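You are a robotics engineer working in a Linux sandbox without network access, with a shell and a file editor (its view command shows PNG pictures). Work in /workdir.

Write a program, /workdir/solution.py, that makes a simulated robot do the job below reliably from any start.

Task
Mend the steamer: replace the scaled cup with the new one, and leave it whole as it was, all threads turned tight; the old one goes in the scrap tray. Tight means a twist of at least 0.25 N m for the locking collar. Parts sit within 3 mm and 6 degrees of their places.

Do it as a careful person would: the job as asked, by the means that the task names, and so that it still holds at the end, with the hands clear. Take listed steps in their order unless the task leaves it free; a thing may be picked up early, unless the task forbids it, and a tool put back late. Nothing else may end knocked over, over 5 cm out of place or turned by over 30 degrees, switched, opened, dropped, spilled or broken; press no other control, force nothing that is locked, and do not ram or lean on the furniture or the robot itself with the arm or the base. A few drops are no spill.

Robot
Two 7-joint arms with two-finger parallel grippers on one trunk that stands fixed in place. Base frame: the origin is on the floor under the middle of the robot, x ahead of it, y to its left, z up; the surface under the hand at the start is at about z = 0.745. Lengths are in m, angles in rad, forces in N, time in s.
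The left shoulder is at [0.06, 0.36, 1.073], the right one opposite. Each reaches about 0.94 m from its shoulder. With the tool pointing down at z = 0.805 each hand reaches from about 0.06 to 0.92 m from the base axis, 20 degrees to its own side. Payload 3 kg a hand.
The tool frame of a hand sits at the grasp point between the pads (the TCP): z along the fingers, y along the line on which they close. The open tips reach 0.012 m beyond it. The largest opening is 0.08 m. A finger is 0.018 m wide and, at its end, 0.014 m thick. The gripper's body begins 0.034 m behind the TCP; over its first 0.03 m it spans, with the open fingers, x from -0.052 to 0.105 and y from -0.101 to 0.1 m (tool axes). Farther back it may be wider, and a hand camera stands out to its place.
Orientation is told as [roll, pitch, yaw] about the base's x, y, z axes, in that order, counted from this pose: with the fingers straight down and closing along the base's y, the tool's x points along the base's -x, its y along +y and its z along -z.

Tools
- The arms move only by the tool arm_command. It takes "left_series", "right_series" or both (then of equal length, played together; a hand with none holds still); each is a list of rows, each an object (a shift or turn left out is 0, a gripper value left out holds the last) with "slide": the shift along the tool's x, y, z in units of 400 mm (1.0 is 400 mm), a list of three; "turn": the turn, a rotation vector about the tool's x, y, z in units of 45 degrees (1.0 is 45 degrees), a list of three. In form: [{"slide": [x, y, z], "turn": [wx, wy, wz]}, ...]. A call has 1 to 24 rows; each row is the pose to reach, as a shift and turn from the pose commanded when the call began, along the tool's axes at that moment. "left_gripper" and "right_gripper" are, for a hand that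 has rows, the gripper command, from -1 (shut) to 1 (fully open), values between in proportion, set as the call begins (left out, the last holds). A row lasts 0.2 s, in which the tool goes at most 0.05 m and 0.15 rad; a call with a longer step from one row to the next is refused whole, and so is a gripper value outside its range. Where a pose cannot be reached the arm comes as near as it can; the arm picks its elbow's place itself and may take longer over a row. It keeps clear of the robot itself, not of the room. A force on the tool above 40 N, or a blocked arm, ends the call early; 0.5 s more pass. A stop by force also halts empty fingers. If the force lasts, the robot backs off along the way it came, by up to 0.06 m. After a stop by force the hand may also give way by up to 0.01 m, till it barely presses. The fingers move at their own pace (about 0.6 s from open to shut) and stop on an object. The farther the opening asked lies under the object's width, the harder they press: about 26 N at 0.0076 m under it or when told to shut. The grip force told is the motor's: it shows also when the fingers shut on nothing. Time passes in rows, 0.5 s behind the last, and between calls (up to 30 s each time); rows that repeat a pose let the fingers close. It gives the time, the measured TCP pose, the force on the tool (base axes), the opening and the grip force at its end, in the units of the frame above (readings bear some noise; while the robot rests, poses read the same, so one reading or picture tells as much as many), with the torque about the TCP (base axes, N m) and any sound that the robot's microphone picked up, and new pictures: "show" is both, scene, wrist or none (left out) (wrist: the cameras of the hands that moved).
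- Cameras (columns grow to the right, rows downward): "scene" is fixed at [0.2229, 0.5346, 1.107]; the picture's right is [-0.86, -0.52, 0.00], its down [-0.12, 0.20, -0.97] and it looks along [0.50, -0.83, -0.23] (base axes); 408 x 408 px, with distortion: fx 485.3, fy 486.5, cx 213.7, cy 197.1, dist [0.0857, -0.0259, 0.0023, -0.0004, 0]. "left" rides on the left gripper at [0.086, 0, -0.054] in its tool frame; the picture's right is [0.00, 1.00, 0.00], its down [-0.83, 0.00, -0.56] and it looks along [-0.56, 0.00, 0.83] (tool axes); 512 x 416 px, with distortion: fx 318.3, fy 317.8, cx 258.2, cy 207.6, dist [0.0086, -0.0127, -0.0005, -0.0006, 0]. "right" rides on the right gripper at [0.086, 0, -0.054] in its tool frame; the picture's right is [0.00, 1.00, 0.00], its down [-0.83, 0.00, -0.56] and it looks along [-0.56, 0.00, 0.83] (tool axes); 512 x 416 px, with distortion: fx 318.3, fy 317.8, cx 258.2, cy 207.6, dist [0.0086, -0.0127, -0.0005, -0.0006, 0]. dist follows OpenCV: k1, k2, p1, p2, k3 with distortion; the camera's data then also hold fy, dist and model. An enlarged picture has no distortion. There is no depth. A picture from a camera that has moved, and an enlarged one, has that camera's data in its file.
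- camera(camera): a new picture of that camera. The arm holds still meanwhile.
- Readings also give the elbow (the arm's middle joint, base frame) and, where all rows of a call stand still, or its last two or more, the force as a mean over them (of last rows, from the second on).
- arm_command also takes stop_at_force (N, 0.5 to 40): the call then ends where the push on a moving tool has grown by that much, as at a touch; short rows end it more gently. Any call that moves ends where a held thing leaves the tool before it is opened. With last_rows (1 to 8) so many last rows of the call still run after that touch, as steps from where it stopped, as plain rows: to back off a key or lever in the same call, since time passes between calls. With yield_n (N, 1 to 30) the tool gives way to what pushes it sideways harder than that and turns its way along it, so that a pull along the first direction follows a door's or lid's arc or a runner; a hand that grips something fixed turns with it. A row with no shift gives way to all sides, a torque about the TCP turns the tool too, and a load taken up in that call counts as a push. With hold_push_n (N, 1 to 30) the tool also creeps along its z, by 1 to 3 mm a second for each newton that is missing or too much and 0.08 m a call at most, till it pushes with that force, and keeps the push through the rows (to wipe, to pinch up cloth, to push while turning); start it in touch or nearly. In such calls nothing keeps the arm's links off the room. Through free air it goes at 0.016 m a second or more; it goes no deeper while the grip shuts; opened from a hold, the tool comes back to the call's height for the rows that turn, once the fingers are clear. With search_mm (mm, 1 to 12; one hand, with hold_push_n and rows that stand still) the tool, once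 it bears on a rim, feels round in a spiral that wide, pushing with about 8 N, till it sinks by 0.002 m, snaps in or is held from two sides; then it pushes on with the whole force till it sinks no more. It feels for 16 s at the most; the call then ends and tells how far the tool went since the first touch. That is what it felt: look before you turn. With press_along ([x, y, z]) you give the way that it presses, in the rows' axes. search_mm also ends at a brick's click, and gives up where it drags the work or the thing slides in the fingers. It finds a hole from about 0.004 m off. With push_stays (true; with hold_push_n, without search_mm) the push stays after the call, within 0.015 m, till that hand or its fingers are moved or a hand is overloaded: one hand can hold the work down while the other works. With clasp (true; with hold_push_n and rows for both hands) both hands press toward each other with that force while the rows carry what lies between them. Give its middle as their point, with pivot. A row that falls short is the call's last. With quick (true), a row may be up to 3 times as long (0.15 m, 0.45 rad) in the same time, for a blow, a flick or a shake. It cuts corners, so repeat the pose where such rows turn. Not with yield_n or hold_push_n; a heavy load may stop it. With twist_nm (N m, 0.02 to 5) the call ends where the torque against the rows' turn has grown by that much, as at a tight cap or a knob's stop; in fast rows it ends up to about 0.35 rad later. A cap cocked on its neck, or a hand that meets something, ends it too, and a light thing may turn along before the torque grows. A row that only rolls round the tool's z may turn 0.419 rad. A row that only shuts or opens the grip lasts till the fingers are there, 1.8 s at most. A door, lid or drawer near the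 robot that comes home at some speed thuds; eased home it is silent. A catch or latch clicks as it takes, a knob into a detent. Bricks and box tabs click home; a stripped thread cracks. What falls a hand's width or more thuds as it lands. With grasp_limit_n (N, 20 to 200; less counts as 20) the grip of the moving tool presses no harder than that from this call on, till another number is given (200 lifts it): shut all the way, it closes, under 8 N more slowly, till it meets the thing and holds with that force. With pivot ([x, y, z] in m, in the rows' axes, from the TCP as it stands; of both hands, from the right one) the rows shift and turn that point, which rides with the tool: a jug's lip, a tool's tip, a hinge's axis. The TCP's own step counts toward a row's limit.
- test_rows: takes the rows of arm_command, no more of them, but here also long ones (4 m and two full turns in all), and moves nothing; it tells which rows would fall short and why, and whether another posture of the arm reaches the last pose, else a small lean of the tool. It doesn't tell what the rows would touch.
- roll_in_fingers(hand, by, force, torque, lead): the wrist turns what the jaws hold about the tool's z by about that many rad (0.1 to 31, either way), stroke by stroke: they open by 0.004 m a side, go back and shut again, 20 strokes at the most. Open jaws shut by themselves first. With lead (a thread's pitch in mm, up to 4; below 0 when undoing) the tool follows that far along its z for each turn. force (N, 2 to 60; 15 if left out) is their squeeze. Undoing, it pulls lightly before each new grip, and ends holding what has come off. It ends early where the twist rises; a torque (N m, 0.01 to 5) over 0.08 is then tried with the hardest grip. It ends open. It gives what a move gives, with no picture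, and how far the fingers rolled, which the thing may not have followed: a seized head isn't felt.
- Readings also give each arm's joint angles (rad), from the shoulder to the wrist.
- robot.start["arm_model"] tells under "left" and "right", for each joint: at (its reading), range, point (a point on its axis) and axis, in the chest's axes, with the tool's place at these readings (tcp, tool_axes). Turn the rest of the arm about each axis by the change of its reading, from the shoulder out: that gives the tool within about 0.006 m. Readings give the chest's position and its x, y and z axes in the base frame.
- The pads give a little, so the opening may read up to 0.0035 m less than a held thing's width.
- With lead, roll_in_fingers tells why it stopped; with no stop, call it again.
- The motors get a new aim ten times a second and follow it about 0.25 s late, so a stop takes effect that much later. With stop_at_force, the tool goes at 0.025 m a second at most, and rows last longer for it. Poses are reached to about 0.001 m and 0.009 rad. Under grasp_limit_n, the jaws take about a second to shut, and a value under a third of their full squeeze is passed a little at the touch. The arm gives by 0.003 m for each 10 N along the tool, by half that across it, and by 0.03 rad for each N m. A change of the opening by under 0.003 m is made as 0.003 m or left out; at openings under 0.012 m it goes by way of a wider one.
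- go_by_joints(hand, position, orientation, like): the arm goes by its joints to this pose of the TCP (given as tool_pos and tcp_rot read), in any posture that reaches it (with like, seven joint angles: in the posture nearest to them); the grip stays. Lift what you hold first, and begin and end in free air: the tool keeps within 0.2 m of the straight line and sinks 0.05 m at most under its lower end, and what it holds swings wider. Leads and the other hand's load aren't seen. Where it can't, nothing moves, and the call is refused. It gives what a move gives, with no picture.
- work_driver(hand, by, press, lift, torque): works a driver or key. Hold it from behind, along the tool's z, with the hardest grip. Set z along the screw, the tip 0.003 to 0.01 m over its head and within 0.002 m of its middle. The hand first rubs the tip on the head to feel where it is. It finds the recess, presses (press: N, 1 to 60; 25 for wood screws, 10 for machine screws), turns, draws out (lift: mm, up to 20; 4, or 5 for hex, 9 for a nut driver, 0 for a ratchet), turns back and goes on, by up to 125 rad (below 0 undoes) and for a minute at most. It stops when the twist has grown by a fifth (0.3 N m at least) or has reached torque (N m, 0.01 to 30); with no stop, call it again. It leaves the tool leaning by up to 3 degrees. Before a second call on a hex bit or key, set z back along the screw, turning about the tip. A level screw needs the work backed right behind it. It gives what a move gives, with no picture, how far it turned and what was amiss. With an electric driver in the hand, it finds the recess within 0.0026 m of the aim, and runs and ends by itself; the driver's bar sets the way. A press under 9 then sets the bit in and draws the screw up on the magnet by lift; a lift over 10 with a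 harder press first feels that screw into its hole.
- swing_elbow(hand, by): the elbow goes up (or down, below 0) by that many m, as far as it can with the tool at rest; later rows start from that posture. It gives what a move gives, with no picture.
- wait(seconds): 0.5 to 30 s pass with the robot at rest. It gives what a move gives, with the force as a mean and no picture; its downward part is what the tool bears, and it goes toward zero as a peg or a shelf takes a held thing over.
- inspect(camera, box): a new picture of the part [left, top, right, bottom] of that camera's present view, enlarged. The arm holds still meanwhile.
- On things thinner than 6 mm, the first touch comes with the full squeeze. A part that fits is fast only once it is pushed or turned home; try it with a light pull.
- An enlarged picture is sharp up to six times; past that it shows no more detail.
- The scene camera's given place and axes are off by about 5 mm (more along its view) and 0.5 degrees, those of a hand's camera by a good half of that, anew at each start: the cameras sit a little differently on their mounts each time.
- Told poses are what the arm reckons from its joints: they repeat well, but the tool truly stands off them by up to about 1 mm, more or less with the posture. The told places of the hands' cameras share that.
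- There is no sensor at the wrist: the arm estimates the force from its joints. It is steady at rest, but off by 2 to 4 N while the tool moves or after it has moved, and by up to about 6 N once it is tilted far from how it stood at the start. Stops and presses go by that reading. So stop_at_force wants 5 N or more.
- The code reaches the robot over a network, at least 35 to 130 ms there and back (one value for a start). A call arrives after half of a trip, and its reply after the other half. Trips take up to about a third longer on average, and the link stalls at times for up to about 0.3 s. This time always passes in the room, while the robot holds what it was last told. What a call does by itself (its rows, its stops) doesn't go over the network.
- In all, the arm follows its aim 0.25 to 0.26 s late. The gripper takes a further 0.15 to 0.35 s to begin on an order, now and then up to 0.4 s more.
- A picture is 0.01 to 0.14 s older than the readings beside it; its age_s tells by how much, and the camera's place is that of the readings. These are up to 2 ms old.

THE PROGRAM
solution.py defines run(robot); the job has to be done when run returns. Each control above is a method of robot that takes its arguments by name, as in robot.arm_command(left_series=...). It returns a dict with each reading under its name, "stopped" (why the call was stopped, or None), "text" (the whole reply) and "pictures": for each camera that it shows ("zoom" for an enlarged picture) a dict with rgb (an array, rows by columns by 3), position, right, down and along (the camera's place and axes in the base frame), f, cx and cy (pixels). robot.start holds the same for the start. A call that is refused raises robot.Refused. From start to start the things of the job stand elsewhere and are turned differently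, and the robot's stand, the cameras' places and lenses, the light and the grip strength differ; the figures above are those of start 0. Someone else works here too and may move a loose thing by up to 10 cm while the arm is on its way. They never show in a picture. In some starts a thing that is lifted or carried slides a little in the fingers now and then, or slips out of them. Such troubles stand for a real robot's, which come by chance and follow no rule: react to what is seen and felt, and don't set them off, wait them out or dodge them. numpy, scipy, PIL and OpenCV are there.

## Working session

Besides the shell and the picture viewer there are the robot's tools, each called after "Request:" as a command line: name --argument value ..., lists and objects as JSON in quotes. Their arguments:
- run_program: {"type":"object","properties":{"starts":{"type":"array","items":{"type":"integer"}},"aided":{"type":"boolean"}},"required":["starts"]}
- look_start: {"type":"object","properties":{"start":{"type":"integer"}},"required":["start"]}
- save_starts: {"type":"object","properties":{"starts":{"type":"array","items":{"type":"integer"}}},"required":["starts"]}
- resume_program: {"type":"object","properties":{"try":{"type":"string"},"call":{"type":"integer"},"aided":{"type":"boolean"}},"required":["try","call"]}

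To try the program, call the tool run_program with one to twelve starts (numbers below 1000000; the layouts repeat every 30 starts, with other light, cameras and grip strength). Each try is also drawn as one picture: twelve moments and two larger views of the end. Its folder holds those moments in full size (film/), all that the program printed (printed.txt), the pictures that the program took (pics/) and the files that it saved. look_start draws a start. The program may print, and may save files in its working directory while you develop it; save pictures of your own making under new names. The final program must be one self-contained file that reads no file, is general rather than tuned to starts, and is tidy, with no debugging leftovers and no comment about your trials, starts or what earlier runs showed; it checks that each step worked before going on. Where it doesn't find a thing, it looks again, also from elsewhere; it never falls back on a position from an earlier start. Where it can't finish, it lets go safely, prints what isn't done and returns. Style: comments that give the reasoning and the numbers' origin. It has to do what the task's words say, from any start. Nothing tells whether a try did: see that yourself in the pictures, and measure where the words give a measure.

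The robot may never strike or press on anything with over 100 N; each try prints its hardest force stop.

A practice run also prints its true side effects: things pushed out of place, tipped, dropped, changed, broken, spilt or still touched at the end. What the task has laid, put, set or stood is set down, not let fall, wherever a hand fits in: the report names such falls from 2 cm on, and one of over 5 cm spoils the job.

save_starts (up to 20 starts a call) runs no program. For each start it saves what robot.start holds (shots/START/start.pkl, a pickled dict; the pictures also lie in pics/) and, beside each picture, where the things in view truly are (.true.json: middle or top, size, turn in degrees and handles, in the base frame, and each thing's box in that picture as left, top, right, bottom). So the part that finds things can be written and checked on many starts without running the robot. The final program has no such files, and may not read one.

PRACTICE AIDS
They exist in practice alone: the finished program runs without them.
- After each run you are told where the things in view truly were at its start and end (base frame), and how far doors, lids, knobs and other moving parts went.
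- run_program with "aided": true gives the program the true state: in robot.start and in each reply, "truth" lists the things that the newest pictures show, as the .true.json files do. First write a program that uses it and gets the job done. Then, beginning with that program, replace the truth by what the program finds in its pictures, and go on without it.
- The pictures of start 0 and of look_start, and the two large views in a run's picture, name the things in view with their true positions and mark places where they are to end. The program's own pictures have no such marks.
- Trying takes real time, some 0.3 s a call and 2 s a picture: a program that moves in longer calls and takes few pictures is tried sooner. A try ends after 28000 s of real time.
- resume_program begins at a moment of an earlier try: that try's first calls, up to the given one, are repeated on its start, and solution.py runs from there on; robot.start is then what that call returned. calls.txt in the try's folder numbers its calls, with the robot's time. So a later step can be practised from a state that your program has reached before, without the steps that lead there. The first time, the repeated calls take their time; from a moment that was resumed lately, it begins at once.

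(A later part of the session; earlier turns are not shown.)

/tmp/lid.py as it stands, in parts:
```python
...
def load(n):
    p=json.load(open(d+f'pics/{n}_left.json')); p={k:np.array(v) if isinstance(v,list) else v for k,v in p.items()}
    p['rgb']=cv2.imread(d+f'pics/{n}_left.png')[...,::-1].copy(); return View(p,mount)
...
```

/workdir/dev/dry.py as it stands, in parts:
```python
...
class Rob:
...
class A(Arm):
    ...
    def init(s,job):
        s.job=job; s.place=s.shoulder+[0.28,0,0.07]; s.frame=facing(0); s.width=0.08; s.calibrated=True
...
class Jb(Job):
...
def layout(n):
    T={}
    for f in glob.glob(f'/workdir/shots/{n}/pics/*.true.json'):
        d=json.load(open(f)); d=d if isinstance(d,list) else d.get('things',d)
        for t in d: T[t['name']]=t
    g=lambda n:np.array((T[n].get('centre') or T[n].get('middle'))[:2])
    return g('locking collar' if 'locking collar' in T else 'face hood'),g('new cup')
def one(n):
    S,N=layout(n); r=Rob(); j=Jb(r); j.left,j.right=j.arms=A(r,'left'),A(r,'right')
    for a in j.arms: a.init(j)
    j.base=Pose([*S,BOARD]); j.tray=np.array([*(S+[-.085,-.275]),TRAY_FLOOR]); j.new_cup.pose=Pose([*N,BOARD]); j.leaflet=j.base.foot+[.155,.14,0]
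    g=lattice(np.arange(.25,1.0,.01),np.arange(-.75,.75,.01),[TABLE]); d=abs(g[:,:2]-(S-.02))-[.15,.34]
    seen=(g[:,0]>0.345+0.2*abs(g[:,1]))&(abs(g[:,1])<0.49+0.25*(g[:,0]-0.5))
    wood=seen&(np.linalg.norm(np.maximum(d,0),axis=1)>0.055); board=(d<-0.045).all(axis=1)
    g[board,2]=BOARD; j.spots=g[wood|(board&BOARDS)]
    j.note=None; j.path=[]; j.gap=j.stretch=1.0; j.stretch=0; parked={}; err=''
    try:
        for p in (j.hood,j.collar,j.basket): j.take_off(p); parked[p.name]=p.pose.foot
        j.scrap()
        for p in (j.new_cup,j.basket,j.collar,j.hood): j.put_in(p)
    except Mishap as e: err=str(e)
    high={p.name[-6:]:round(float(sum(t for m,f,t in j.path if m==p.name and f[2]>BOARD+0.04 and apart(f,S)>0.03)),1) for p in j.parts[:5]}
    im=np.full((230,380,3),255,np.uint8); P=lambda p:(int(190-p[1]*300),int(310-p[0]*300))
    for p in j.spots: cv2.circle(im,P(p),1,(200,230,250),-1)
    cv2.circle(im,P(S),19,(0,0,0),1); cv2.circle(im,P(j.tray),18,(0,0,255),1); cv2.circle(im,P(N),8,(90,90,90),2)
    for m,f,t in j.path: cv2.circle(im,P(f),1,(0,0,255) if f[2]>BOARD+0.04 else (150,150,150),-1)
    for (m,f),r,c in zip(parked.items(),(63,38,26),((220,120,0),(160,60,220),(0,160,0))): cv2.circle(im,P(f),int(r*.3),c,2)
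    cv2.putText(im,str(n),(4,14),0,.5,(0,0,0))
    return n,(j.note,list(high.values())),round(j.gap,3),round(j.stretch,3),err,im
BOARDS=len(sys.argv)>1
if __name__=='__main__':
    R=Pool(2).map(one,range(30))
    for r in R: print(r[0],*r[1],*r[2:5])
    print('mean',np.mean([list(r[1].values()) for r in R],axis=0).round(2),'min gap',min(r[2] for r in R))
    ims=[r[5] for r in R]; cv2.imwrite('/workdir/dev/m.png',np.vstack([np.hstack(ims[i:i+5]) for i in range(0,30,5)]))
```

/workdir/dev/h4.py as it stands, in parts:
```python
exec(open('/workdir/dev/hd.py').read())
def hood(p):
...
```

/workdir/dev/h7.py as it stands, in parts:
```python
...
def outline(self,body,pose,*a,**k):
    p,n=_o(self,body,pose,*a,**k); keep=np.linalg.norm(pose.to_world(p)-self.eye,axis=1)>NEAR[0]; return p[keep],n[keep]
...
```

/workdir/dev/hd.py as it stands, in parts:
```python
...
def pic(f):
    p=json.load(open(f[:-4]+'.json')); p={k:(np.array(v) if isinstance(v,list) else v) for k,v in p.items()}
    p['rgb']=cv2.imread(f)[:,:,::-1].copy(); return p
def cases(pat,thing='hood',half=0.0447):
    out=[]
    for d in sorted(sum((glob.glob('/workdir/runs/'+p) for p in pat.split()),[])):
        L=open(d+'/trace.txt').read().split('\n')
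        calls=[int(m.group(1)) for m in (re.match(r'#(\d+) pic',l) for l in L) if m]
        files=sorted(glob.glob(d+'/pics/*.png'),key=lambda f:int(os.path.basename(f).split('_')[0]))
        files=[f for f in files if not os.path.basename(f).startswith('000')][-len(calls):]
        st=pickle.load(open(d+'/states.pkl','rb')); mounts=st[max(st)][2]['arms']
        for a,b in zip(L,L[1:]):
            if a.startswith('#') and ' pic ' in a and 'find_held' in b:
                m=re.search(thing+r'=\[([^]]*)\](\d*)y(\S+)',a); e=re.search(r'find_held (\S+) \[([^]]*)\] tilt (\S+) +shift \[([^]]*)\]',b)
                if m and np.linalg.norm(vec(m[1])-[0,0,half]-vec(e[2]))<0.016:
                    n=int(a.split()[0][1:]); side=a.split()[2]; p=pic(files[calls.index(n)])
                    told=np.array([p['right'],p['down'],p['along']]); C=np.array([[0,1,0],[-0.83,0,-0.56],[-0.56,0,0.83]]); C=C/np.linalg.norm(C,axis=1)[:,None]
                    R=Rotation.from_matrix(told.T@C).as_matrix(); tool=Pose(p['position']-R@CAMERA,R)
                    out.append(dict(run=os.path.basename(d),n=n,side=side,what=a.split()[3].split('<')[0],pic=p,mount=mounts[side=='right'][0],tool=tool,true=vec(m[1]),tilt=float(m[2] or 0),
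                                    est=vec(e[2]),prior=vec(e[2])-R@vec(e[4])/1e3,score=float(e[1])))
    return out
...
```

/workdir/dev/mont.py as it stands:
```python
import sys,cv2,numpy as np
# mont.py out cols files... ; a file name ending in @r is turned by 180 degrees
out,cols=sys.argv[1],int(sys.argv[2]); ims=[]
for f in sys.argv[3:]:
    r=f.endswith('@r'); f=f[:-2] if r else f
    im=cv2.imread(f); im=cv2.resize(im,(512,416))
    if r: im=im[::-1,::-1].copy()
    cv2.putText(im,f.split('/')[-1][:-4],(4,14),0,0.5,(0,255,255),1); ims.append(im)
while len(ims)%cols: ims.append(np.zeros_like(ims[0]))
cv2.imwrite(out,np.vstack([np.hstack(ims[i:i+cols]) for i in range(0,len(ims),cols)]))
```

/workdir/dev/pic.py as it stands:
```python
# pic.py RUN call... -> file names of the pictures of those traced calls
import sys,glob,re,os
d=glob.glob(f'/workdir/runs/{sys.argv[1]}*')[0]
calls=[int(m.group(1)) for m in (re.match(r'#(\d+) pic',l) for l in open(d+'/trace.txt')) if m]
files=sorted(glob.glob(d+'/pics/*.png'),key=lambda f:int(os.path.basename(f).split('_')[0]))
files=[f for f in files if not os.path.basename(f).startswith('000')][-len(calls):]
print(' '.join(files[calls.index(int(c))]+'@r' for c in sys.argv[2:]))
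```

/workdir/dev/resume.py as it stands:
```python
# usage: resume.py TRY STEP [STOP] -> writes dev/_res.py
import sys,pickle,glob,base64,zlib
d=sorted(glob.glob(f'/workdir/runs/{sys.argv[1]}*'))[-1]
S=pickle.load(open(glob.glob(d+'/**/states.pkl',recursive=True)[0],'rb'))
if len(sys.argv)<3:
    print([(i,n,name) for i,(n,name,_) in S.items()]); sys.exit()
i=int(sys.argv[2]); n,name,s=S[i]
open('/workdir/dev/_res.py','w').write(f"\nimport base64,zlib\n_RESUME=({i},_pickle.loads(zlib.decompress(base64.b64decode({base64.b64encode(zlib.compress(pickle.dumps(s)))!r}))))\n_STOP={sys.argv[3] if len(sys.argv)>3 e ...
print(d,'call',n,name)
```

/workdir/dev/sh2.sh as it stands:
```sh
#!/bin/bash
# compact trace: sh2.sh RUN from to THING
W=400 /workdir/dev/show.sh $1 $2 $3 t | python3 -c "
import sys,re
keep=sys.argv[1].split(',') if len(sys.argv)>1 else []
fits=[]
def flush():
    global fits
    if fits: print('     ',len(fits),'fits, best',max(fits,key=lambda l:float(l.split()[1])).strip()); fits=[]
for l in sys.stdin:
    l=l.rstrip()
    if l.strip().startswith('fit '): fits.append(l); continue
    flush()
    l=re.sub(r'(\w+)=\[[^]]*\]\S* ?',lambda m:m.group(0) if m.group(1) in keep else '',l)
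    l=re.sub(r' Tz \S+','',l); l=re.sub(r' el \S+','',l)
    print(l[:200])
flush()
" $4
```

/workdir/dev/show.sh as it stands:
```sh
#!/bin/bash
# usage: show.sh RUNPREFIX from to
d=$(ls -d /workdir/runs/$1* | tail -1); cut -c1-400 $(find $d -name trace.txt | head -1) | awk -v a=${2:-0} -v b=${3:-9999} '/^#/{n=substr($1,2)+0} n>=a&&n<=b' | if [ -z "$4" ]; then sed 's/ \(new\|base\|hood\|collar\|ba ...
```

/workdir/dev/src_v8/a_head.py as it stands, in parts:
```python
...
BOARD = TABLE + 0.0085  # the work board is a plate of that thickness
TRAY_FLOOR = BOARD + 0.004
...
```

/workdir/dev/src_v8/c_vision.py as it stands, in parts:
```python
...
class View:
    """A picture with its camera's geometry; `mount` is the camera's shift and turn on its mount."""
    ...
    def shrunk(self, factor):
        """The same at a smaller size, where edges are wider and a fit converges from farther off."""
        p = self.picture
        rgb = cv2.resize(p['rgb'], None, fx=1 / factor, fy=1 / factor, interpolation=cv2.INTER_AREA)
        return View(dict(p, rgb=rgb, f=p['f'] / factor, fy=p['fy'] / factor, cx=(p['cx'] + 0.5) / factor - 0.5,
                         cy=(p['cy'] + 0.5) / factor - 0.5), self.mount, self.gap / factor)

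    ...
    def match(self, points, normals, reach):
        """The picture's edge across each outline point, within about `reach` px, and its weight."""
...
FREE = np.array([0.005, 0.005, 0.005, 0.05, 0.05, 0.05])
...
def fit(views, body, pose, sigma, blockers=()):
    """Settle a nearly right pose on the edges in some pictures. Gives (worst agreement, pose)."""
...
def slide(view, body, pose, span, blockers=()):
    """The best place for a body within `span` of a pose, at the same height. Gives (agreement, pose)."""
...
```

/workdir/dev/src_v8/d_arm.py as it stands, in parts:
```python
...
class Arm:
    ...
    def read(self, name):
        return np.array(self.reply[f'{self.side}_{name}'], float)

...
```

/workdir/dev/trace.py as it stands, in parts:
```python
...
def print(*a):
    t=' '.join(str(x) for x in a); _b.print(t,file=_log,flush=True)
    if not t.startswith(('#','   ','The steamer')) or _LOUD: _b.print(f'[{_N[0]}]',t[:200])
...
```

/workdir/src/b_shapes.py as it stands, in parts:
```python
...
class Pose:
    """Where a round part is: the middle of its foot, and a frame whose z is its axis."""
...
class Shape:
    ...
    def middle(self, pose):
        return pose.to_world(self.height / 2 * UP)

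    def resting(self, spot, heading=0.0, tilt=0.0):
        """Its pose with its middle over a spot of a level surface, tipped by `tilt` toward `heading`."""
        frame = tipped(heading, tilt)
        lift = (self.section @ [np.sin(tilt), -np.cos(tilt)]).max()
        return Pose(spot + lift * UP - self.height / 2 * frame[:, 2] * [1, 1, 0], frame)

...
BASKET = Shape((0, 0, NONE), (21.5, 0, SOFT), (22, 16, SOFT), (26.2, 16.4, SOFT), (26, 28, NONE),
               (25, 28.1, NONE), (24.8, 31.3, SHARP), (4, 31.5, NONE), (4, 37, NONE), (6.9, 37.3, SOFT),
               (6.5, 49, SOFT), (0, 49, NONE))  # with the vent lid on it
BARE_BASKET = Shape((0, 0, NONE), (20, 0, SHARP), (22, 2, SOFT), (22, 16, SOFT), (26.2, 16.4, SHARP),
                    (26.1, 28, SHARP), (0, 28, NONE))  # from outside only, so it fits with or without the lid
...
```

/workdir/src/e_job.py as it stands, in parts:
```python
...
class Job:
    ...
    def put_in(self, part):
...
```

View /workdir/dev/m.png

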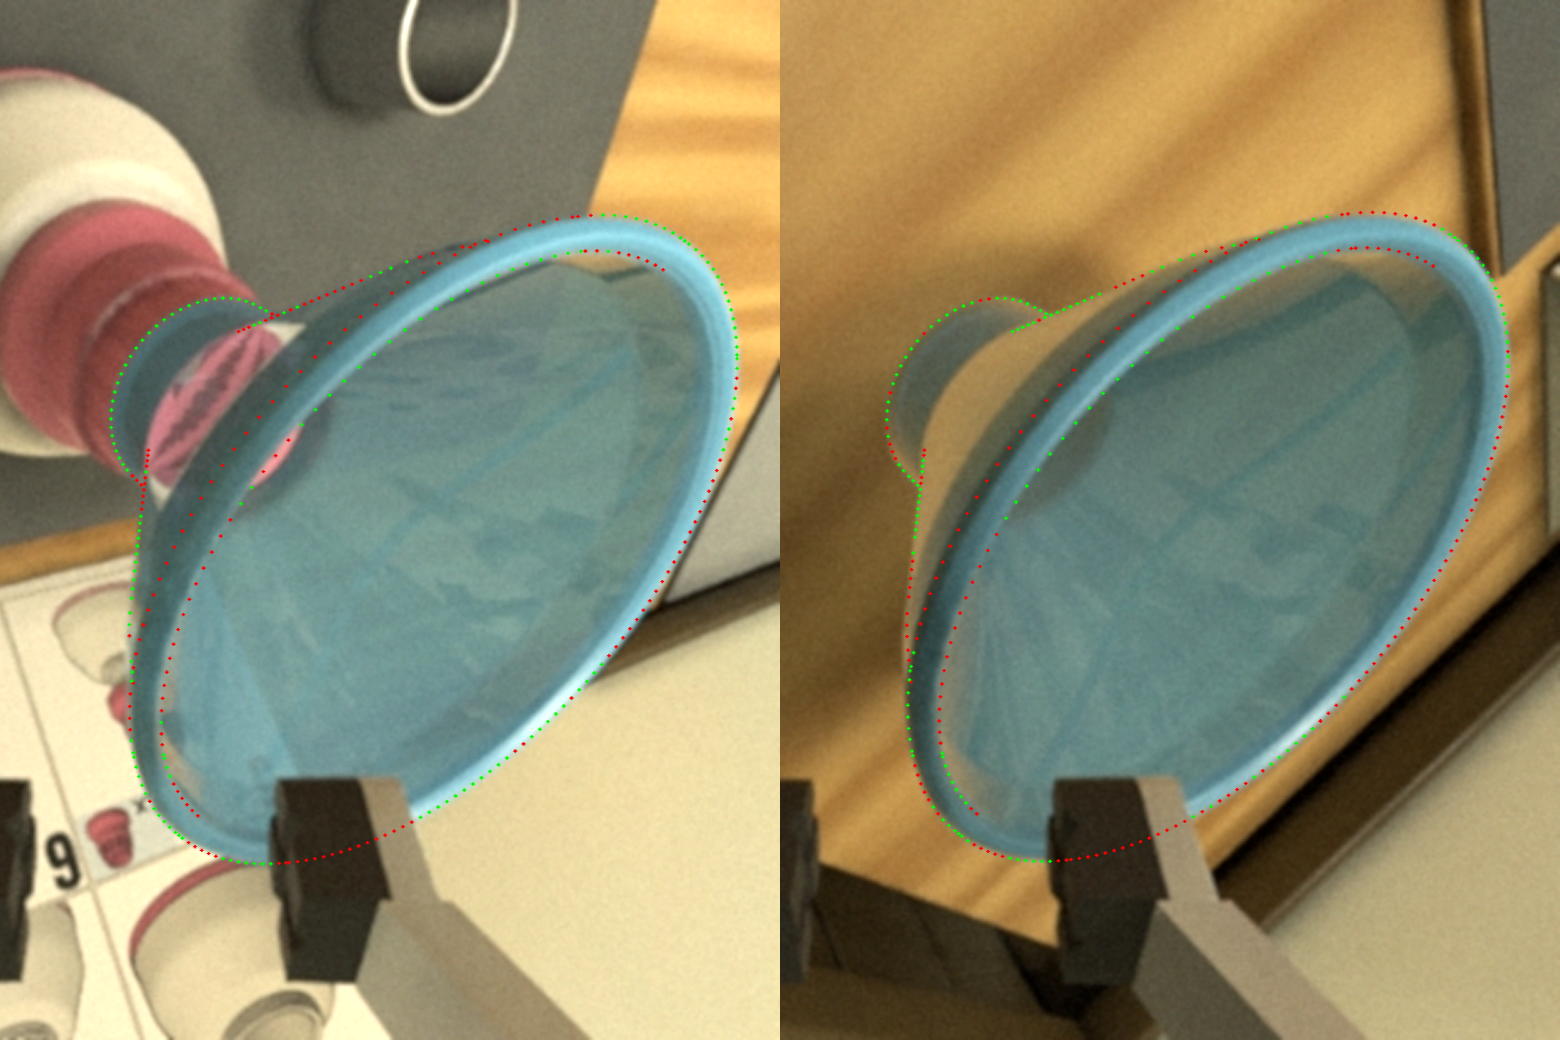

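```bash
cd /workdir && sed -i 's/np.mean(\[list(r\[1\].values()) for r in R\]/np.mean([r[1][1] for r in R]/' dev/dry.py && cat > dev/dry2.py <<'EOF'
s=open('/workdir/dev/dry.py').read().split('def one(n)')[0]; exec(s)
def one(n):
    S,N=layout(n); out=[]; rng=np.random.default_rng(n)
    for k in range(14):
        a=rng.uniform(0,7); C=N+rng.uniform(.04,.1)*np.array([np.cos(a),np.sin(a)])*(k>0)
        if np.linalg.norm(C-S)<0.1 or C[0]>S[0]+0.11: continue
        r=Rob(); j=Jb(r); j.left,j.right=j.arms=A(r,'left'),A(r,'right')
        for a in j.arms: a.init(j)
        j.base=Pose([*S,BOARD]); j.tray=np.array([*(S+[-.085,-.275]),TRAY_FLOOR]); j.new_cup.pose=Pose([*C,BOARD]); j.leaflet=j.base.foot+[.155,.14,0]; j.stack={}
        j.path=[]; j.gap=1; j.stretch=0; j.note=None
        try: j.put_in(j.new_cup); out.append((C,j.note,j.stretch))
        except Mishap as e: out.append((C,None,1))
    return n,S,N,out
if __name__=='__main__':
    tot=bad=0
    for n,S,N,out in Pool(2).map(one,range(30)):
        B=[(c.round(2).tolist(),note,round(float(st),3)) for c,note,st in out if note is None or st>0.716 or note[1]<0.008]; tot+=len(out); bad+=len(B)
        if B: print(n,S,N.round(2),len(out),B)
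    print(bad,tot)
EOF
OMP_NUM_THREADS=1 python3 dev/dry2.py; grep -h -B6 -A12 "new cup is no longer" runs/05[78]*/trace.txt runs/047*/trace.txt | grep -o "new=\[[^]]*\]\|no longer" | uniq | tr '\n' ' '
```

```text
1 [ 0.81 -0.09] [0.82 0.03] 10 [([0.82, 0.03], ('r', 0.007, 0.697, 0.64), 0.697), ([0.87, -0.0], ('r', 0.003, 0.788, 0.08), 0.788)]
3 [ 0.66 -0.09] [0.71 0.04] 10 [([0.76, -0.05], ('r', 0.006, 0.676, 0.0), 0.676)]
6 [0.81 0.11] [0.85 0.25] 9 [([0.89, 0.19], ('l', 0.005, 0.7, 0.56), 0.7)]
19 [ 0.76 -0.04] [0.77 0.1 ] 11 [([0.82, 0.05], ('l', 0.007, 0.697, 0.4), 0.697)]
5 377
new=[0.684 0.191 0.781] no longer new=[0.684 0.191 0.781] new=[0.670 0.194 0.781] no longer new=[0.670 0.194 0.781] new=[0.772 0.057 0.781] no longer new=[0.772 0.057 0.781] new=[0.625 0.191 0.781] no longer new=[0.625 0.191 0.781] new=[0.753 0.089 0.781] no longer new=[0.753 0.089 0.781] 
```

Request:
run_program --starts '[151,165,169,142,156,158,160,166]' --aided true

```text
start 151: the program ran to its end; ended at 425 s after 265 calls; force stops 0; side effects: none; picture: runs/059_start151/film.png
truly, at the start (base frame, m): new cup middle [0.818, 0.026, 0.781], turned 142.0 degrees; vent lid middle [0.81, -0.09, 0.872], turned -90.0 degrees; locking collar middle [0.81, -0.09, 0.866], turned -90.0 degrees; face hood middle [0.81, -0.09, 0.935], turned -90.0 degrees; scrap top [0.725, -0.365, 0.758], turned -90.0 degrees; scrap tray middle [0.725, -0.365, 0.765], turned -90.0 degrees
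truly, at the end (base frame, m): new cup middle [0.813, -0.09, 0.826], turned -179.0 degrees; vent lid middle [0.813, -0.089, 0.872], turned -89.0 degrees; locking collar middle [0.813, -0.09, 0.866], turned -99.0 degrees; face hood middle [0.813, -0.09, 0.935], turned -91.0 degrees; scaled cup middle [0.725, -0.361, 0.785], turned -108.0 degrees; scrap top [0.726, -0.365, 0.758], turned -90.0 degrees

start 165: the program ran to its end; ended at 490 s after 311 calls; force stops 0; side effects: none; picture: runs/059_start165/film.png
truly, at the start (base frame, m): new cup middle [0.684, 0.191, 0.781], turned -165.0 degrees; vent lid middle [0.76, -0.09, 0.872], turned -90.0 degrees; locking collar middle [0.76, -0.09, 0.866], turned -90.0 degrees; face hood middle [0.76, -0.09, 0.935], turned -90.0 degrees; scrap top [0.675, -0.365, 0.758], turned -90.0 degrees; steamer base middle [0.76, -0.09, 0.796], turned -90.0 degrees; scrap tray middle [0.675, -0.365, 0.765], turned -90.0 degrees
truly, at the end (base frame, m): new cup middle [0.763, -0.088, 0.826], turned 174.0 degrees; vent lid middle [0.764, -0.089, 0.872], turned -93.0 degrees; locking collar middle [0.764, -0.088, 0.866], turned -64.0 degrees; face hood middle [0.764, -0.088, 0.935], turned -90.0 degrees; scaled cup middle [0.678, -0.362, 0.785], turned -111.0 degrees; scrap top [0.676, -0.364, 0.758], turned -90.0 degrees
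[135] put on the new cup: the new cup is no longer where it was

start 169: the program ran to its end; ended at 436 s after 281 calls; force stops 0; side effects: none; picture: runs/059_start169/film.png
truly, at the start (base frame, m): new cup middle [0.769, 0.101, 0.781], turned 58.0 degrees; vent lid middle [0.76, -0.04, 0.872], turned -90.0 degrees; locking collar middle [0.76, -0.04, 0.866], turned -90.0 degrees; face hood middle [0.76, -0.04, 0.935], turned -90.0 degrees; scrap top [0.675, -0.315, 0.758], turned -90.0 degrees; scrap tray middle [0.675, -0.315, 0.765], turned -90.0 degrees
truly, at the end (base frame, m): new cup middle [0.762, -0.038, 0.826], turned 69.0 degrees; vent lid middle [0.763, -0.037, 0.872], turned -91.0 degrees; locking collar middle [0.763, -0.038, 0.866], turned -99.0 degrees; face hood middle [0.763, -0.038, 0.935], turned -87.0 degrees; scaled cup middle [0.674, -0.312, 0.785], turned -108.0 degrees; scrap top [0.676, -0.314, 0.758], turned -90.0 degrees

start 142: the program ran to its end; ended at 431 s after 263 calls; force stops 0; side effects: none; picture: runs/059_start142/film.png
truly, at the start (base frame, m): new cup middle [0.643, 0.072, 0.781], turned 79.0 degrees; locking collar middle [0.66, -0.04, 0.866], turned -90.0 degrees; face hood middle [0.66, -0.04, 0.935], turned -90.0 degrees; scrap top [0.575, -0.315, 0.758], turned -90.0 degrees; steamer base middle [0.66, -0.04, 0.796], turned -90.0 degrees; scrap tray middle [0.575, -0.315, 0.765], turned -90.0 degrees; grey work board middle [0.64, -0.06, 0.749], turned -90.0 degrees
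truly, at the end (base frame, m): new cup middle [0.663, -0.039, 0.826], turned 151.0 degrees; locking collar middle [0.663, -0.038, 0.866], turned -95.0 degrees; face hood middle [0.663, -0.038, 0.935], turned -96.0 degrees; scaled cup middle [0.575, -0.312, 0.785], turned -109.0 degrees; scrap top [0.576, -0.314, 0.758], turned -90.0 degrees

start 156: the program ran to its end; ended at 479 s after 296 calls; force stops 0; side effects: none; picture: runs/059_start156/film.png
truly, at the start (base frame, m): new cup middle [0.85, 0.25, 0.781], turned -178.0 degrees; vent lid middle [0.81, 0.11, 0.872], turned -90.0 degrees; locking collar middle [0.81, 0.11, 0.866], turned -90.0 degrees; face hood middle [0.81, 0.11, 0.935], turned -90.0 degrees; scrap top [0.725, -0.165, 0.758], turned -90.0 degrees; scrap tray middle [0.725, -0.165, 0.765], turned -90.0 degrees
truly, at the end (base frame, m): vent lid middle [0.811, 0.11, 0.872], turned -81.0 degrees; locking collar middle [0.812, 0.11, 0.866], turned 57.0 degrees; face hood middle [0.812, 0.11, 0.935], turned -87.0 degrees; scaled cup middle [0.726, -0.162, 0.785], turned -140.0 degrees; scrap top [0.726, -0.165, 0.758], turned -90.0 degrees
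[73] take off the locking collar: the locking collar slipped out of the fingers
[83] ! perched locking collar 0.82 [0.811 0.107 0.873] 0.2
[134] scrap the scaled cup: the scaled cup slipped out of the fingers
[143] ! second 0.89 0.001
[143] ! fallen scaled cup [ 0.767 -0.028  0.781] [ 0. -0.]

start 158: the program ran to its end; ended at 435 s after 296 calls; force stops 0; side effects: none; picture: runs/059_start158/film.png
truly, at the start (base frame, m): new cup middle [0.596, 0.345, 0.781], turned 152.0 degrees; locking collar middle [0.66, 0.11, 0.866], turned -90.0 degrees; face hood middle [0.66, 0.11, 0.935], turned -90.0 degrees; scrap top [0.575, -0.165, 0.758], turned -90.0 degrees; leaflet middle [0.905, -0.07, 0.878], turned -91.0 degrees; scrap tray middle [0.575, -0.165, 0.765], turned -90.0 degrees; steamer base middle [0.66, 0.11, 0.796], turned -90.0 degrees; grey work board middle [0.64, 0.09, 0.749], turned -90.0 degrees
truly, at the end (base frame, m): locking collar middle [0.664, 0.107, 0.866], turned -10.0 degrees; face hood middle [0.664, 0.107, 0.935], turned -91.0 degrees; scaled cup middle [0.575, -0.163, 0.785], turned -112.0 degrees; scrap top [0.576, -0.166, 0.758], turned -90.0 degrees

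start 160: the program ran to its end; ended at 614 s after 291 calls; force stops 0; side effects: none; picture: runs/059_start160/film.png
truly, at the start (base frame, m): new cup middle [0.673, 0.229, 0.781], turned 90.0 degrees; vent lid middle [0.71, 0.11, 0.872], turned -90.0 degrees; locking collar middle [0.71, 0.11, 0.866], turned -90.0 degrees; face hood middle [0.71, 0.11, 0.935], turned -90.0 degrees; scrap top [0.625, -0.165, 0.758], turned -90.0 degrees; scrap tray middle [0.625, -0.165, 0.765], turned -90.0 degrees; steamer base middle [0.71, 0.11, 0.796], turned -90.0 degrees
truly, at the end (base frame, m): new cup middle [0.711, 0.107, 0.826], turned 104.0 degrees; herb basket middle [0.522, 0.032, 0.764], turned -85.0 degrees; vent lid middle [0.516, 0.032, 0.784], turned -90.0 degrees; locking collar middle [0.389, -0.15, 0.781], turned -41.0 degrees; face hood middle [0.48, 0.201, 0.789], turned -89.0 degrees; scaled cup middle [0.623, -0.163, 0.785], turned -109.0 degrees; scrap top [0.625, -0.165, 0.758], turned -90.0 degrees
[158] put on the herb basket: the herb basket slipped out of the fingers
[167] ! perched herb basket 0.16 [0.537 0.043 0.787] 110.2
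[173] ! second 0.6 0.0017
[173] ! fallen herb basket [0.523 0.028 0.767] [180.  -0.]
[179] ! perched vent lid 0.17 [0.533 0.032 0.773] 114.9
[187] ! perched vent lid 0.27 [ 0.826 -0.089  0.773] 106.7
[193] ! perched vent lid 0.22 [ 0.825 -0.022  0.777] 107.3
[203] ! perched vent lid 0.18 [0.84  0.068 0.781] 117.9
[209] ! perched vent lid 0.3 [ 0.853 -0.049  0.783] 61.0
[219] ! perched vent lid 0.23 [ 0.556 -0.148  0.775] 106.7
[225] ! perched vent lid 0.27 [ 0.594 -0.208  0.773] 24.5
[233] ! perched vent lid 0.21 [ 0.554 -0.203  0.778] 119.9
[239] ! perched vent lid 0.2 [ 0.557 -0.136  0.775] 107.2
[239] put on the herb basket: the vent lid is not to be found
[246] ! second 0.61 0.0016
[246] ! fallen herb basket [0.522 0.027 0.767] [180.  -0.]
[251] put on the herb basket: the herb basket is no longer where it was
[258] ! second 0.45 0.0006
[258] ! fallen herb basket [0.522 0.028 0.767] [180.   0.]
[263] put on the herb basket: the herb basket is no longer where it was
[270] ! second 0.59 0.0011
[270] ! fallen herb basket [0.522 0.028 0.767] [180.  -0.]
[275] put on the herb basket: the herb basket is no longer where it was
[282] ! second 0.59 0.0013
[282] ! fallen herb basket [0.522 0.028 0.767] [180.  -0.]
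[287] put on the herb basket: the herb basket is no longer where it was
[291] Not done: put on the herb basket; put on the vent lid; put on the locking collar; tighten the collar; put on the face hood; press the hood home; check the work

start 166: the program ran to its end; ended at 485 s after 313 calls; force stops 0; side effects: none; picture: runs/059_start166/film.png
truly, at the start (base frame, m): new cup middle [0.623, 0.246, 0.781], turned 95.0 degrees; vent lid middle [0.66, 0.01, 0.872], turned -90.0 degrees; locking collar middle [0.66, 0.01, 0.866], turned -90.0 degrees; face hood middle [0.66, 0.01, 0.935], turned -90.0 degrees; scrap top [0.575, -0.265, 0.758], turned -90.0 degrees; scrap tray middle [0.575, -0.265, 0.765], turned -90.0 degrees; steamer base middle [0.66, 0.01, 0.796], turned -90.0 degrees; grey work board middle [0.64, -0.01, 0.749], turned -90.0 degrees
truly, at the end (base frame, m): vent lid middle [0.664, 0.007, 0.872], turned -93.0 degrees; locking collar middle [0.663, 0.007, 0.866], turned -11.0 degrees; face hood middle [0.663, 0.007, 0.935], turned -92.0 degrees; scaled cup middle [0.575, -0.264, 0.785], turned -110.0 degrees; scrap top [0.576, -0.266, 0.758], turned -90.0 degrees
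```

```bash
cd /workdir && for r in 059_start158 059_start156 059_start169; do echo $r; grep -h "screw_down\|tighten\|collar=" runs/$r/trace.txt | grep -v "^#[0-9]* pic.*\(calibrate\|survey\)" | python3 -c "
import sys,re
last=None
for l in sys.stdin:
    if ' pic ' in l:
        m=re.search(r'collar=\S+ \S+ \S+',l)
        if m and m[0]!=last: last=m[0]; print('   ',l.split()[0],l.split()[3][:28],m[0])
    elif 'roll' in l or 'tighten' in l:
        m=re.search(r'(\[[^]]*\]) (\[[^]]*\]) F (\[[^]]*\]) Tz (\S+)',l); print(l.split()[0],m[1].split()[-1],m[2].split()[-1],m[4],end=' | ')
"; echo; done
```

```text
059_start158
    #7 look_at<close_look<see_steam collar=[0.660 0.110 0.866]y-90
    #73 lift_off<fetch<take_off collar=[0.660 0.109 0.934]y58
    #78 set_down<carry_away<take_off collar=[0.818 0.471 0.807]1y26
    #84 look_at<close_look<see_steam collar=[0.819 0.469 0.781]y26
    #180 line_up<put_on<put_in collar=[0.662 0.111 0.939]y-5
    #187 look_at<close_look<see_steam collar=[0.661 0.109 0.872]y-5
#194 0.8915] -3.08] -0.04 | #197 0.8921] 0.54] -0.06 | #201 0.8899] -3.08] 0.10 | #204 0.8888] 0.54] -0.01 | #208 0.8884] -3.08] 0.10 | #211 0.8890] 0.53] -0.05 | #215 0.8854] -0.26] -0.01 | #216 0.8853] -0.26] 0.12 | #217 0.8853] -0.27] 0.41 | #218 0.8853] -0.28] 0.40 | #219 0.8853] -0.29] 0.40 | #220 0.8853] -0.30] 0.41 | #221 0.8853] -0.31] 0.39 | #222 0.8852] -0.33] 0.39 | #223 0.8852] -0.34] 0.34 | #224 0.8853] -0.35] 0.38 | #225 0.8852] -0.36] 0.39 | #226 0.8854] -0.37] 0.36 | #227 0.8854] -0.38] 0.45 | #228 0.8854] -0.40] 0.44 | #229 0.8854] -0.41] 0.46 | #230 0.8854] -0.42] 0.46 | #231 0.8854] -0.43] 0.47 | #232 0.8854] -0.44] 0.46 | #233 0.8854] -0.46] 0.44 | #234 0.8854] -0.47] 0.44 | #235 0.8854] -0.48] 0.50 | #236 0.8854] -0.49] 0.52 | #237 0.8852] -0.50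] 0.48 | #238 0.8852] -0.52] 0.44 | #239 0.8852] -0.53] 0.41 | #240 0.8852] -0.54] 0.39 | #241 0.8852] -0.55] 0.60 | #242 0.8852] -0.56] 0.64 | #243 0.8853] -0.57] 0.64 | #244 0.8853] -0.59] 0.44 | #245 0.8853] -0.60] 0.40 | #246 0.8854] -0.61] 0.36 | #247 0.8854] -0.63] 0.35 | #248 0.8853] -0.64] 0.34 | #249 0.8853] -0.64] 0.54 | #250 0.8851] -0.65] 0.70 | #251 0.8851] -0.66] 0.70 | #252 0.8851] -0.67] 0.89 |     #260 look_at<close_look<see_part collar=[0.664 0.107 0.866]y-10

059_start156
    #7 look_at<close_look<see_steam collar=[0.810 0.110 0.866]y-90
    #29 lift_off<fetch<take_off collar=[0.810 0.109 0.866]y-88
    #79 look_at<close_look<see_steam collar=[0.811 0.107 0.872]y60
    #93 lift_off<fetch<take_off collar=[0.811 0.108 0.935]y60
    #98 set_down<carry_away<take_off collar=[0.519 -0.059 0.806]y36
    #104 look_at<close_look<see_steam collar=[0.519 -0.060 0.781]y36
    #214 line_up<put_on<put_in collar=[0.803 0.113 0.939]y60
    #221 look_at<close_look<see_steam collar=[0.810 0.110 0.872]y60
#228 0.8931] -3.01] -0.06 | #231 0.8944] 0.61] -0.03 | #235 0.8914] -3.01] 0.01 | #238 0.8902] 0.61] -0.05 | #242 0.8892] -3.01] -0.05 | #245 0.8880] 0.61] -0.13 | #249 0.8856] -0.51] -0.23 | #250 0.8855] -0.51] -0.04 | #251 0.8855] -0.51] 0.40 | #252 0.8855] -0.52] 0.38 | #253 0.8856] -0.53] 0.39 | #254 0.8856] -0.54] 0.46 | #255 0.8856] -0.55] 0.66 | #256 0.8855] -0.56] 0.81 |     #261 look_at<close_look<see_part collar=[0.812 0.110 0.866]y57

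059_start169
    #8 look_at<close_look<see_steam collar=[0.760 -0.040 0.866]y-90
    #30 lift_off<fetch<take_off collar=[0.760 -0.039 0.866]y-90
    #74 lift_off<fetch<take_off collar=[0.761 -0.039 0.938]y57
    #79 set_down<carry_away<take_off collar=[0.539 0.179 0.808]1y-50
    #86 look_at<close_look<see_steam collar=[0.540 0.179 0.781]y-50
    #195 line_up<put_on<put_in collar=[0.762 -0.040 0.938]y-96
    #202 look_at<close_look<see_steam collar=[0.762 -0.039 0.872]y-96
#209 0.8919] -0.68] 0.16 | #212 0.8944] 2.93] 0.08 | #216 0.8903] -0.69] 0.19 | #219 0.8942] 2.93] 0.18 | #223 0.8876] -0.69] 0.36 | #226 0.8907] 2.93] 0.14 | #230 0.8854] 1.97] 0.08 | #231 0.8853] 1.97] 0.45 | #232 0.8853] 1.96] 0.66 | #233 0.8853] 1.96] 0.67 | #234 0.8853] 1.94] 0.66 | #235 0.8853] 1.93] 0.61 | #236 0.8853] 1.92] 0.62 | #237 0.8853] 1.90] 0.54 | #238 0.8853] 1.90] 0.85 |     #246 look_at<close_look<see_part collar=[0.763 -0.038 0.866]y-99
```

```bash
cd /workdir && dev/sh2.sh 059_start160 150 180 basket,lid; python3 dev/mont.py dev/m.png 2 $(python3 dev/pic.py 059_start160 165 169 171 173)
```

```text
#150 pic left look_at<close_look<see_part basket=[0.478 0.000 0.759]y-106 lid=[0.478 0.000 0.780]y-106 
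      4 fits, best fit 0.78 [0.4786 0.0001 0.7440]
#152 233.0 l go<travel<approach [0.4795 -0.0004 0.8193] [0.01 -0.00 -0.71] F [0 0 2] w 0.0718 q[0.5 0.4 0.2 2.2 -0.2 0.5 0.1]
#153 233.8 l set_fingers<approach<grasp [0.4793 -0.0004 0.8193] [0.01 -0.00 -0.71] F [-0 0 2] w 0.0718 q[0.5 0.4 0.2 2.2 -0.2 0.5 0.1]
#154 pic left approach<grasp<fetch basket=[0.478 0.000 0.759]y-106 lid=[0.478 0.000 0.780]y-106 
      1 fits, best fit 0.73 [0.4791 -0.0004 0.7430]
#155 236.6 l approach<grasp<fetch [0.4791 0.0002 0.7722] [0.00 0.01 -0.71] F [-1 1 0] w 0.0718 q[0.5 0.6 0.2 2.2 -0.2 0.4 0.2]
#156 238.3 l set_fingers<shut_on<grasp [0.4792 0.0002 0.7721] [0.00 0.01 -0.71] F [-1 1 0] w 0.0504 q[0.5 0.6 0.2 2.2 -0.2 0.4 0.2]
#157 240.3 l go<fetch<put_in [0.4787 0.0002 0.7976] [0.00 0.01 -0.71] F [-1 1 -2] w 0.0504 q[0.5 0.5 0.2 2.2 -0.2 0.5 0.1]
#158 241.7 l go<travel<pass_low [0.5580 0.0364 0.7978] [-0.01 0.00 -0.57] F [-0 0 -0] w 0.0391 q[0.4 0.6 0.2 2.0 -0.2 0.5 0.1] stopped in row 5 (left hand): the held thing left the tool; the commanded
put on the herb basket: the herb basket slipped out of the fingers
#159 243.2 l back_off<attempt<run [0.5580 0.0363 0.7979] [-0.00 0.00 -0.57] F [0 1 0] w 0.0 q[0.4 0.6 0.2 2.0 -0.2 0.5 0.1]
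#160 244.6 l set_fingers<back_off<attempt [0.5581 0.0363 0.7980] [-0.01 0.00 -0.57] F [-0 -0 2] w 0.071 q[0.4 0.6 0.2 2.0 -0.2 0.5 0.1]
#161 246.4 l back_off<attempt<run [0.5581 0.0365 0.8384] [-0.00 0.00 -0.57] F [-0 0 -0] w 0.071 q[0.4 0.5 0.2 2.1 -0.1 0.6 0.1]
#162 247.3 l go<travel<look_at [0.5550 0.0378 0.8753] [-0.00 0.00 -0.58] F [1 -0 -0] w 0.071 q[0.4 0.4 0.2 2.1 -0.1 0.7 0.1]
#163 pic left look_at<close_look<see_part basket=[0.522 0.032 0.764]15y-85 lid=[0.516 0.032 0.784]15y-90 
      100 fits, best fit 0.24 [0.5476 0.0308 0.7635]
#164 253.0 l go<travel<look_at [0.5608 0.0446 0.8904] [0.00 0.01 -1.87] F [-2 1 0] w 0.071 q[0.2 0.4 0.4 2.1 -0.3 0.7 -1.1]
#165 pic left look_at<perched<second_look basket=[0.522 0.032 0.764]15y-85 lid=[0.516 0.032 0.784]15y-90 
#166 258.0 l go<travel<look_at [0.5507 0.0292 0.8911] [-0.01 0.00 0.72] F [0 1 -0] w 0.071 q[0.6 0.4 0.0 2.1 0.0 0.7 1.3]
#167 pic left look_at<perched<second_look basket=[0.522 0.032 0.764]15y-85 lid=[0.516 0.032 0.784]15y-90 
      96 fits, best fit 0.16 [0.5501 0.0435 0.7915]
! perched herb basket 0.16 [0.537 0.043 0.787] 110.2
#168 262.9 l go<travel<overviews [0.4382 0.0359 1.1202] [-0.00 0.01 0.00] F [1 1 -1] w 0.071 q[0.6 -0.2 0.1 2.1 0.0 1.2 0.7]
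#169 pic left overviews<guesses<see_part basket=[0.522 0.032 0.764]15y-85 lid=[0.516 0.032 0.784]15y-90 
#170 294.6 l go<travel<look_at [0.5158 0.0342 0.8752] [0.01 0.00 -0.62] F [0 2 -0] w 0.071 q[0.5 0.3 0.1 2.2 -0.1 0.6 0.0]
#171 pic left look_at<close_look<see_part basket=[0.522 0.032 0.764]15y-85 lid=[0.516 0.032 0.784]15y-90 
      134 fits, best fit 0.85 [0.5189 0.0325 0.7530]
#172 301.0 l go<travel<look_at [0.5267 0.0371 0.8902] [0.00 -0.00 -1.93] F [-2 -0 -0] w 0.071 q[0.3 0.3 0.3 2.2 -0.1 0.7 -1.2]
#173 pic left look_at<second_look<see_part basket=[0.522 0.032 0.764]15y-85 lid=[0.516 0.032 0.784]15y-90 
      1 fits, best fit 0.60 [0.5217 0.0288 0.7814]
! second 0.6 0.0017
! fallen herb basket [0.523 0.028 0.767] [180.  -0.]
#174 304.1 l go<travel<look_at [0.5558 0.0376 0.8740] [0.00 -0.00 -0.58] F [-1 1 -0] w 0.071 q[0.5 0.4 0.0 2.1 -0.0 0.7 0.0]
#175 pic left look_at<close_look<see_part basket=[0.522 0.032 0.764]15y-85 lid=[0.516 0.032 0.784]15y-90 
      50 fits, best fit 0.92 [0.5286 0.0286 0.7448]
#176 308.5 l go<travel<look_at [0.5605 0.0445 0.8895] [-0.00 0.00 -1.88] F [0 0 0] w 0.071 q[0.3 0.4 0.3 2.1 -0.2 0.7 -1.2]
#177 pic left look_at<perched<second_look basket=[0.522 0.032 0.764]15y-85 lid=[0.516 0.032 0.784]15y-90 
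#178 313.6 l go<travel<look_at [0.5510 0.0292 0.8894] [0.00 0.00 0.72] F [-0 1 0] w 0.071 q[0.7 0.4 -0.2 2.1 0.1 0.7 1.3]
#179 pic left look_at<perched<second_look basket=[0.522 0.032 0.764]15y-85 lid=[0.516 0.032 0.784]15y-90 
      96 fits, best fit 0.24 [0.5243 0.0386 0.7792]
! perched vent lid 0.17 [0.533 0.032 0.773] 114.9
#180 319.2 l go<travel<overviews [0.4371 0.0359 1.1200] [0.00 -0.01 0.00] F [-2 0 -0] w 0.071 q[0.8 -0.2 -0.1 2.2 -0.0 1.2 0.7]
```

View /workdir/dev/m.png

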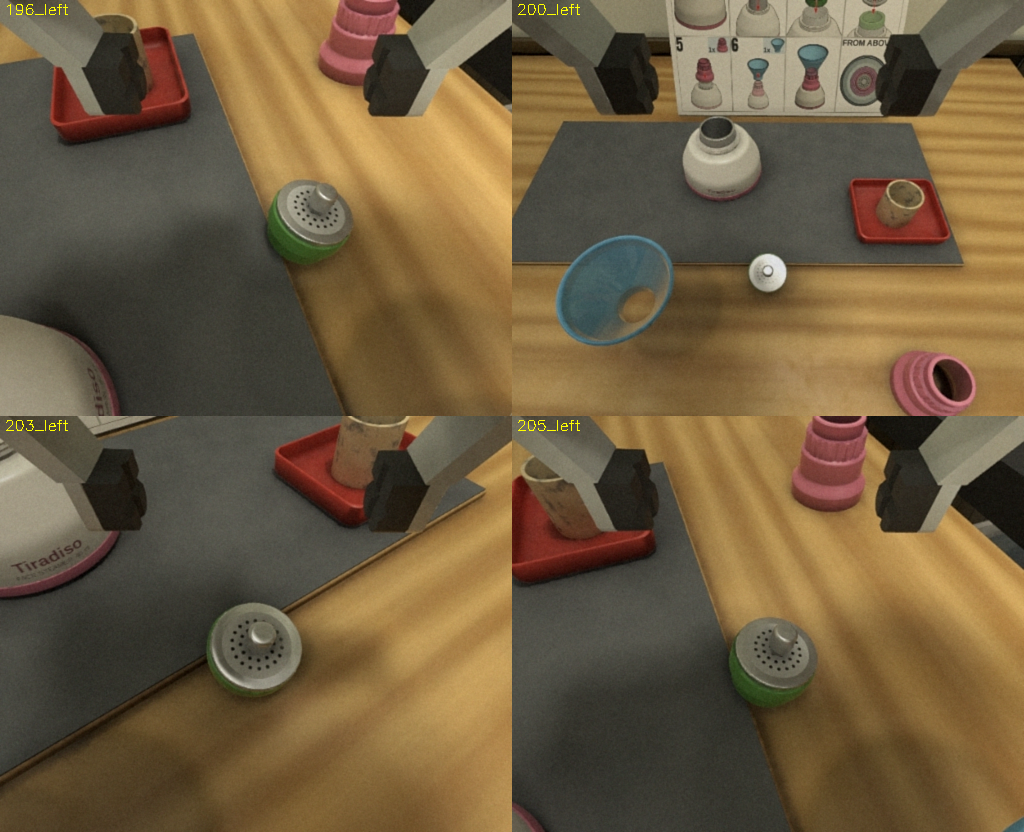

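```bash
cd /workdir && cat > dev/k1.py <<'EOF'
exec(open('/workdir/dev/hd.py').read())
import time
def views(run,ns,mounts=None):
    d=glob.glob('/workdir/runs/'+run+'*')[0]; L=open(d+'/trace.txt').read().split('\n')
    calls=[int(m.group(1)) for m in (re.match(r'#(\d+) pic',l) for l in L) if m]
    files=sorted(glob.glob(d+'/pics/*.png'),key=lambda f:int(os.path.basename(f).split('_')[0])); files=[f for f in files if not os.path.basename(f).startswith('000')][-len(calls):]
    st=pickle.load(open(d+'/states.pkl','rb')); mounts=st[max(st)][2]['arms']
    return [View(pic(files[calls.index(n)]),mounts['right' in files[calls.index(n)]][0]) for n in ns]
if __name__=='__main__':
  vs=views('059_start160',[165,167]); co=[v.shrunk(3) for v in vs]; spot=np.array([.523,.028,BOARD-0.004])
  for name,sh,tilts in (('lid',BASKET,(0,.2,.45)),('bare',BARE_BASKET,(0,.2,.45,1.1,1.29,1.95,2.8,np.pi))):
    body=[(sh,0.)]; R=[]; t=time.time()
    for tl in tilts:
        for h in (np.arange(12)*np.pi/6 if 0<tl<3 else [0]):
            p=slide(co[0],body,sh.resting(spot,h,tl),.02)[1]; s,p=fit(vs,body,fit(co,body,p,FREE)[1],FREE)
            R.append((s,sum(len(v.outline(body,p)[0]) for v in vs),np.degrees(p.tilt),sh.middle(p)))
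    print(name,time.time()-t)
    for r in sorted(R,key=lambda r:-r[0])[:14:2]: print('  %.2f %d %.0f'%r[:3],r[3].round(3))
EOF
OMP_NUM_THREADS=1 python3 dev/k1.py; cat dev/dr.sh dev/drop.py
```

```text
lid 1.8368842601776123
  0.73 269 15 [0.519 0.032 0.772]
  0.54 283 14 [0.521 0.034 0.772]
  0.51 272 15 [0.521 0.034 0.771]
  0.40 271 12 [0.521 0.033 0.775]
  0.35 284 14 [0.521 0.035 0.774]
  0.32 282 14 [0.523 0.035 0.774]
  0.25 272 7 [0.521 0.034 0.776]
bare 4.266240119934082
  0.71 247 19 [0.523 0.031 0.763]
  0.69 240 12 [0.522 0.031 0.762]
  0.68 250 23 [0.523 0.032 0.764]
  0.67 238 13 [0.521 0.031 0.762]
  0.63 419 167 [0.52  0.032 0.771]
  0.62 417 161 [0.52  0.033 0.771]
  0.62 418 163 [0.52  0.033 0.771]
#!/bin/bash
# dr.sh TRY STEP STOP DROPS
cd /workdir; python3 dev/resume.py $1 $2 $3; echo "_DROPS=$4" >> dev/_res.py; dev/build.sh dev/trace.py dev/drop.py dev/_res.py

ATTEMPTS=5
_move=Arm.move
def _move2(s,place,frame=None,pace=0.04,**k):
    job=_JOB[0]
    while s.load and s.load.name=='new cup' and _DROPS and _DROPS[0][0]=='scaled cup': _DROPS.pop(0)
    if s.load and _DROPS and s.load.name==_DROPS[0][0] and s.load_pose().tilt<0.8:
        f=s.load_pose().foot
        r0,r1=apart(f,job.base.foot),apart(place-s.place+f,job.base.foot); R=_DROPS[0][1]
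        if R<0:
            # over the steamer, with its foot that far above its place of rest
            r0=f[2]-job.base.foot[2]-s.load.rest if r0<0.02 and r1<0.02 else 9; r1=r0+place[2]-s.place[2]; R=-R
        if min(r0,r1)<R<max(r0,r1):
            _DROPS.pop(0); print('! drop at',R)
            _move(s,s.place+(place-s.place)*(R-r0)/(r1-r0),None,pace)
            s.set_fingers(0.075 if s.span>0.02 else 0.03)
    return _move(s,place,frame,pace,**k)
Arm.move=_move2
```

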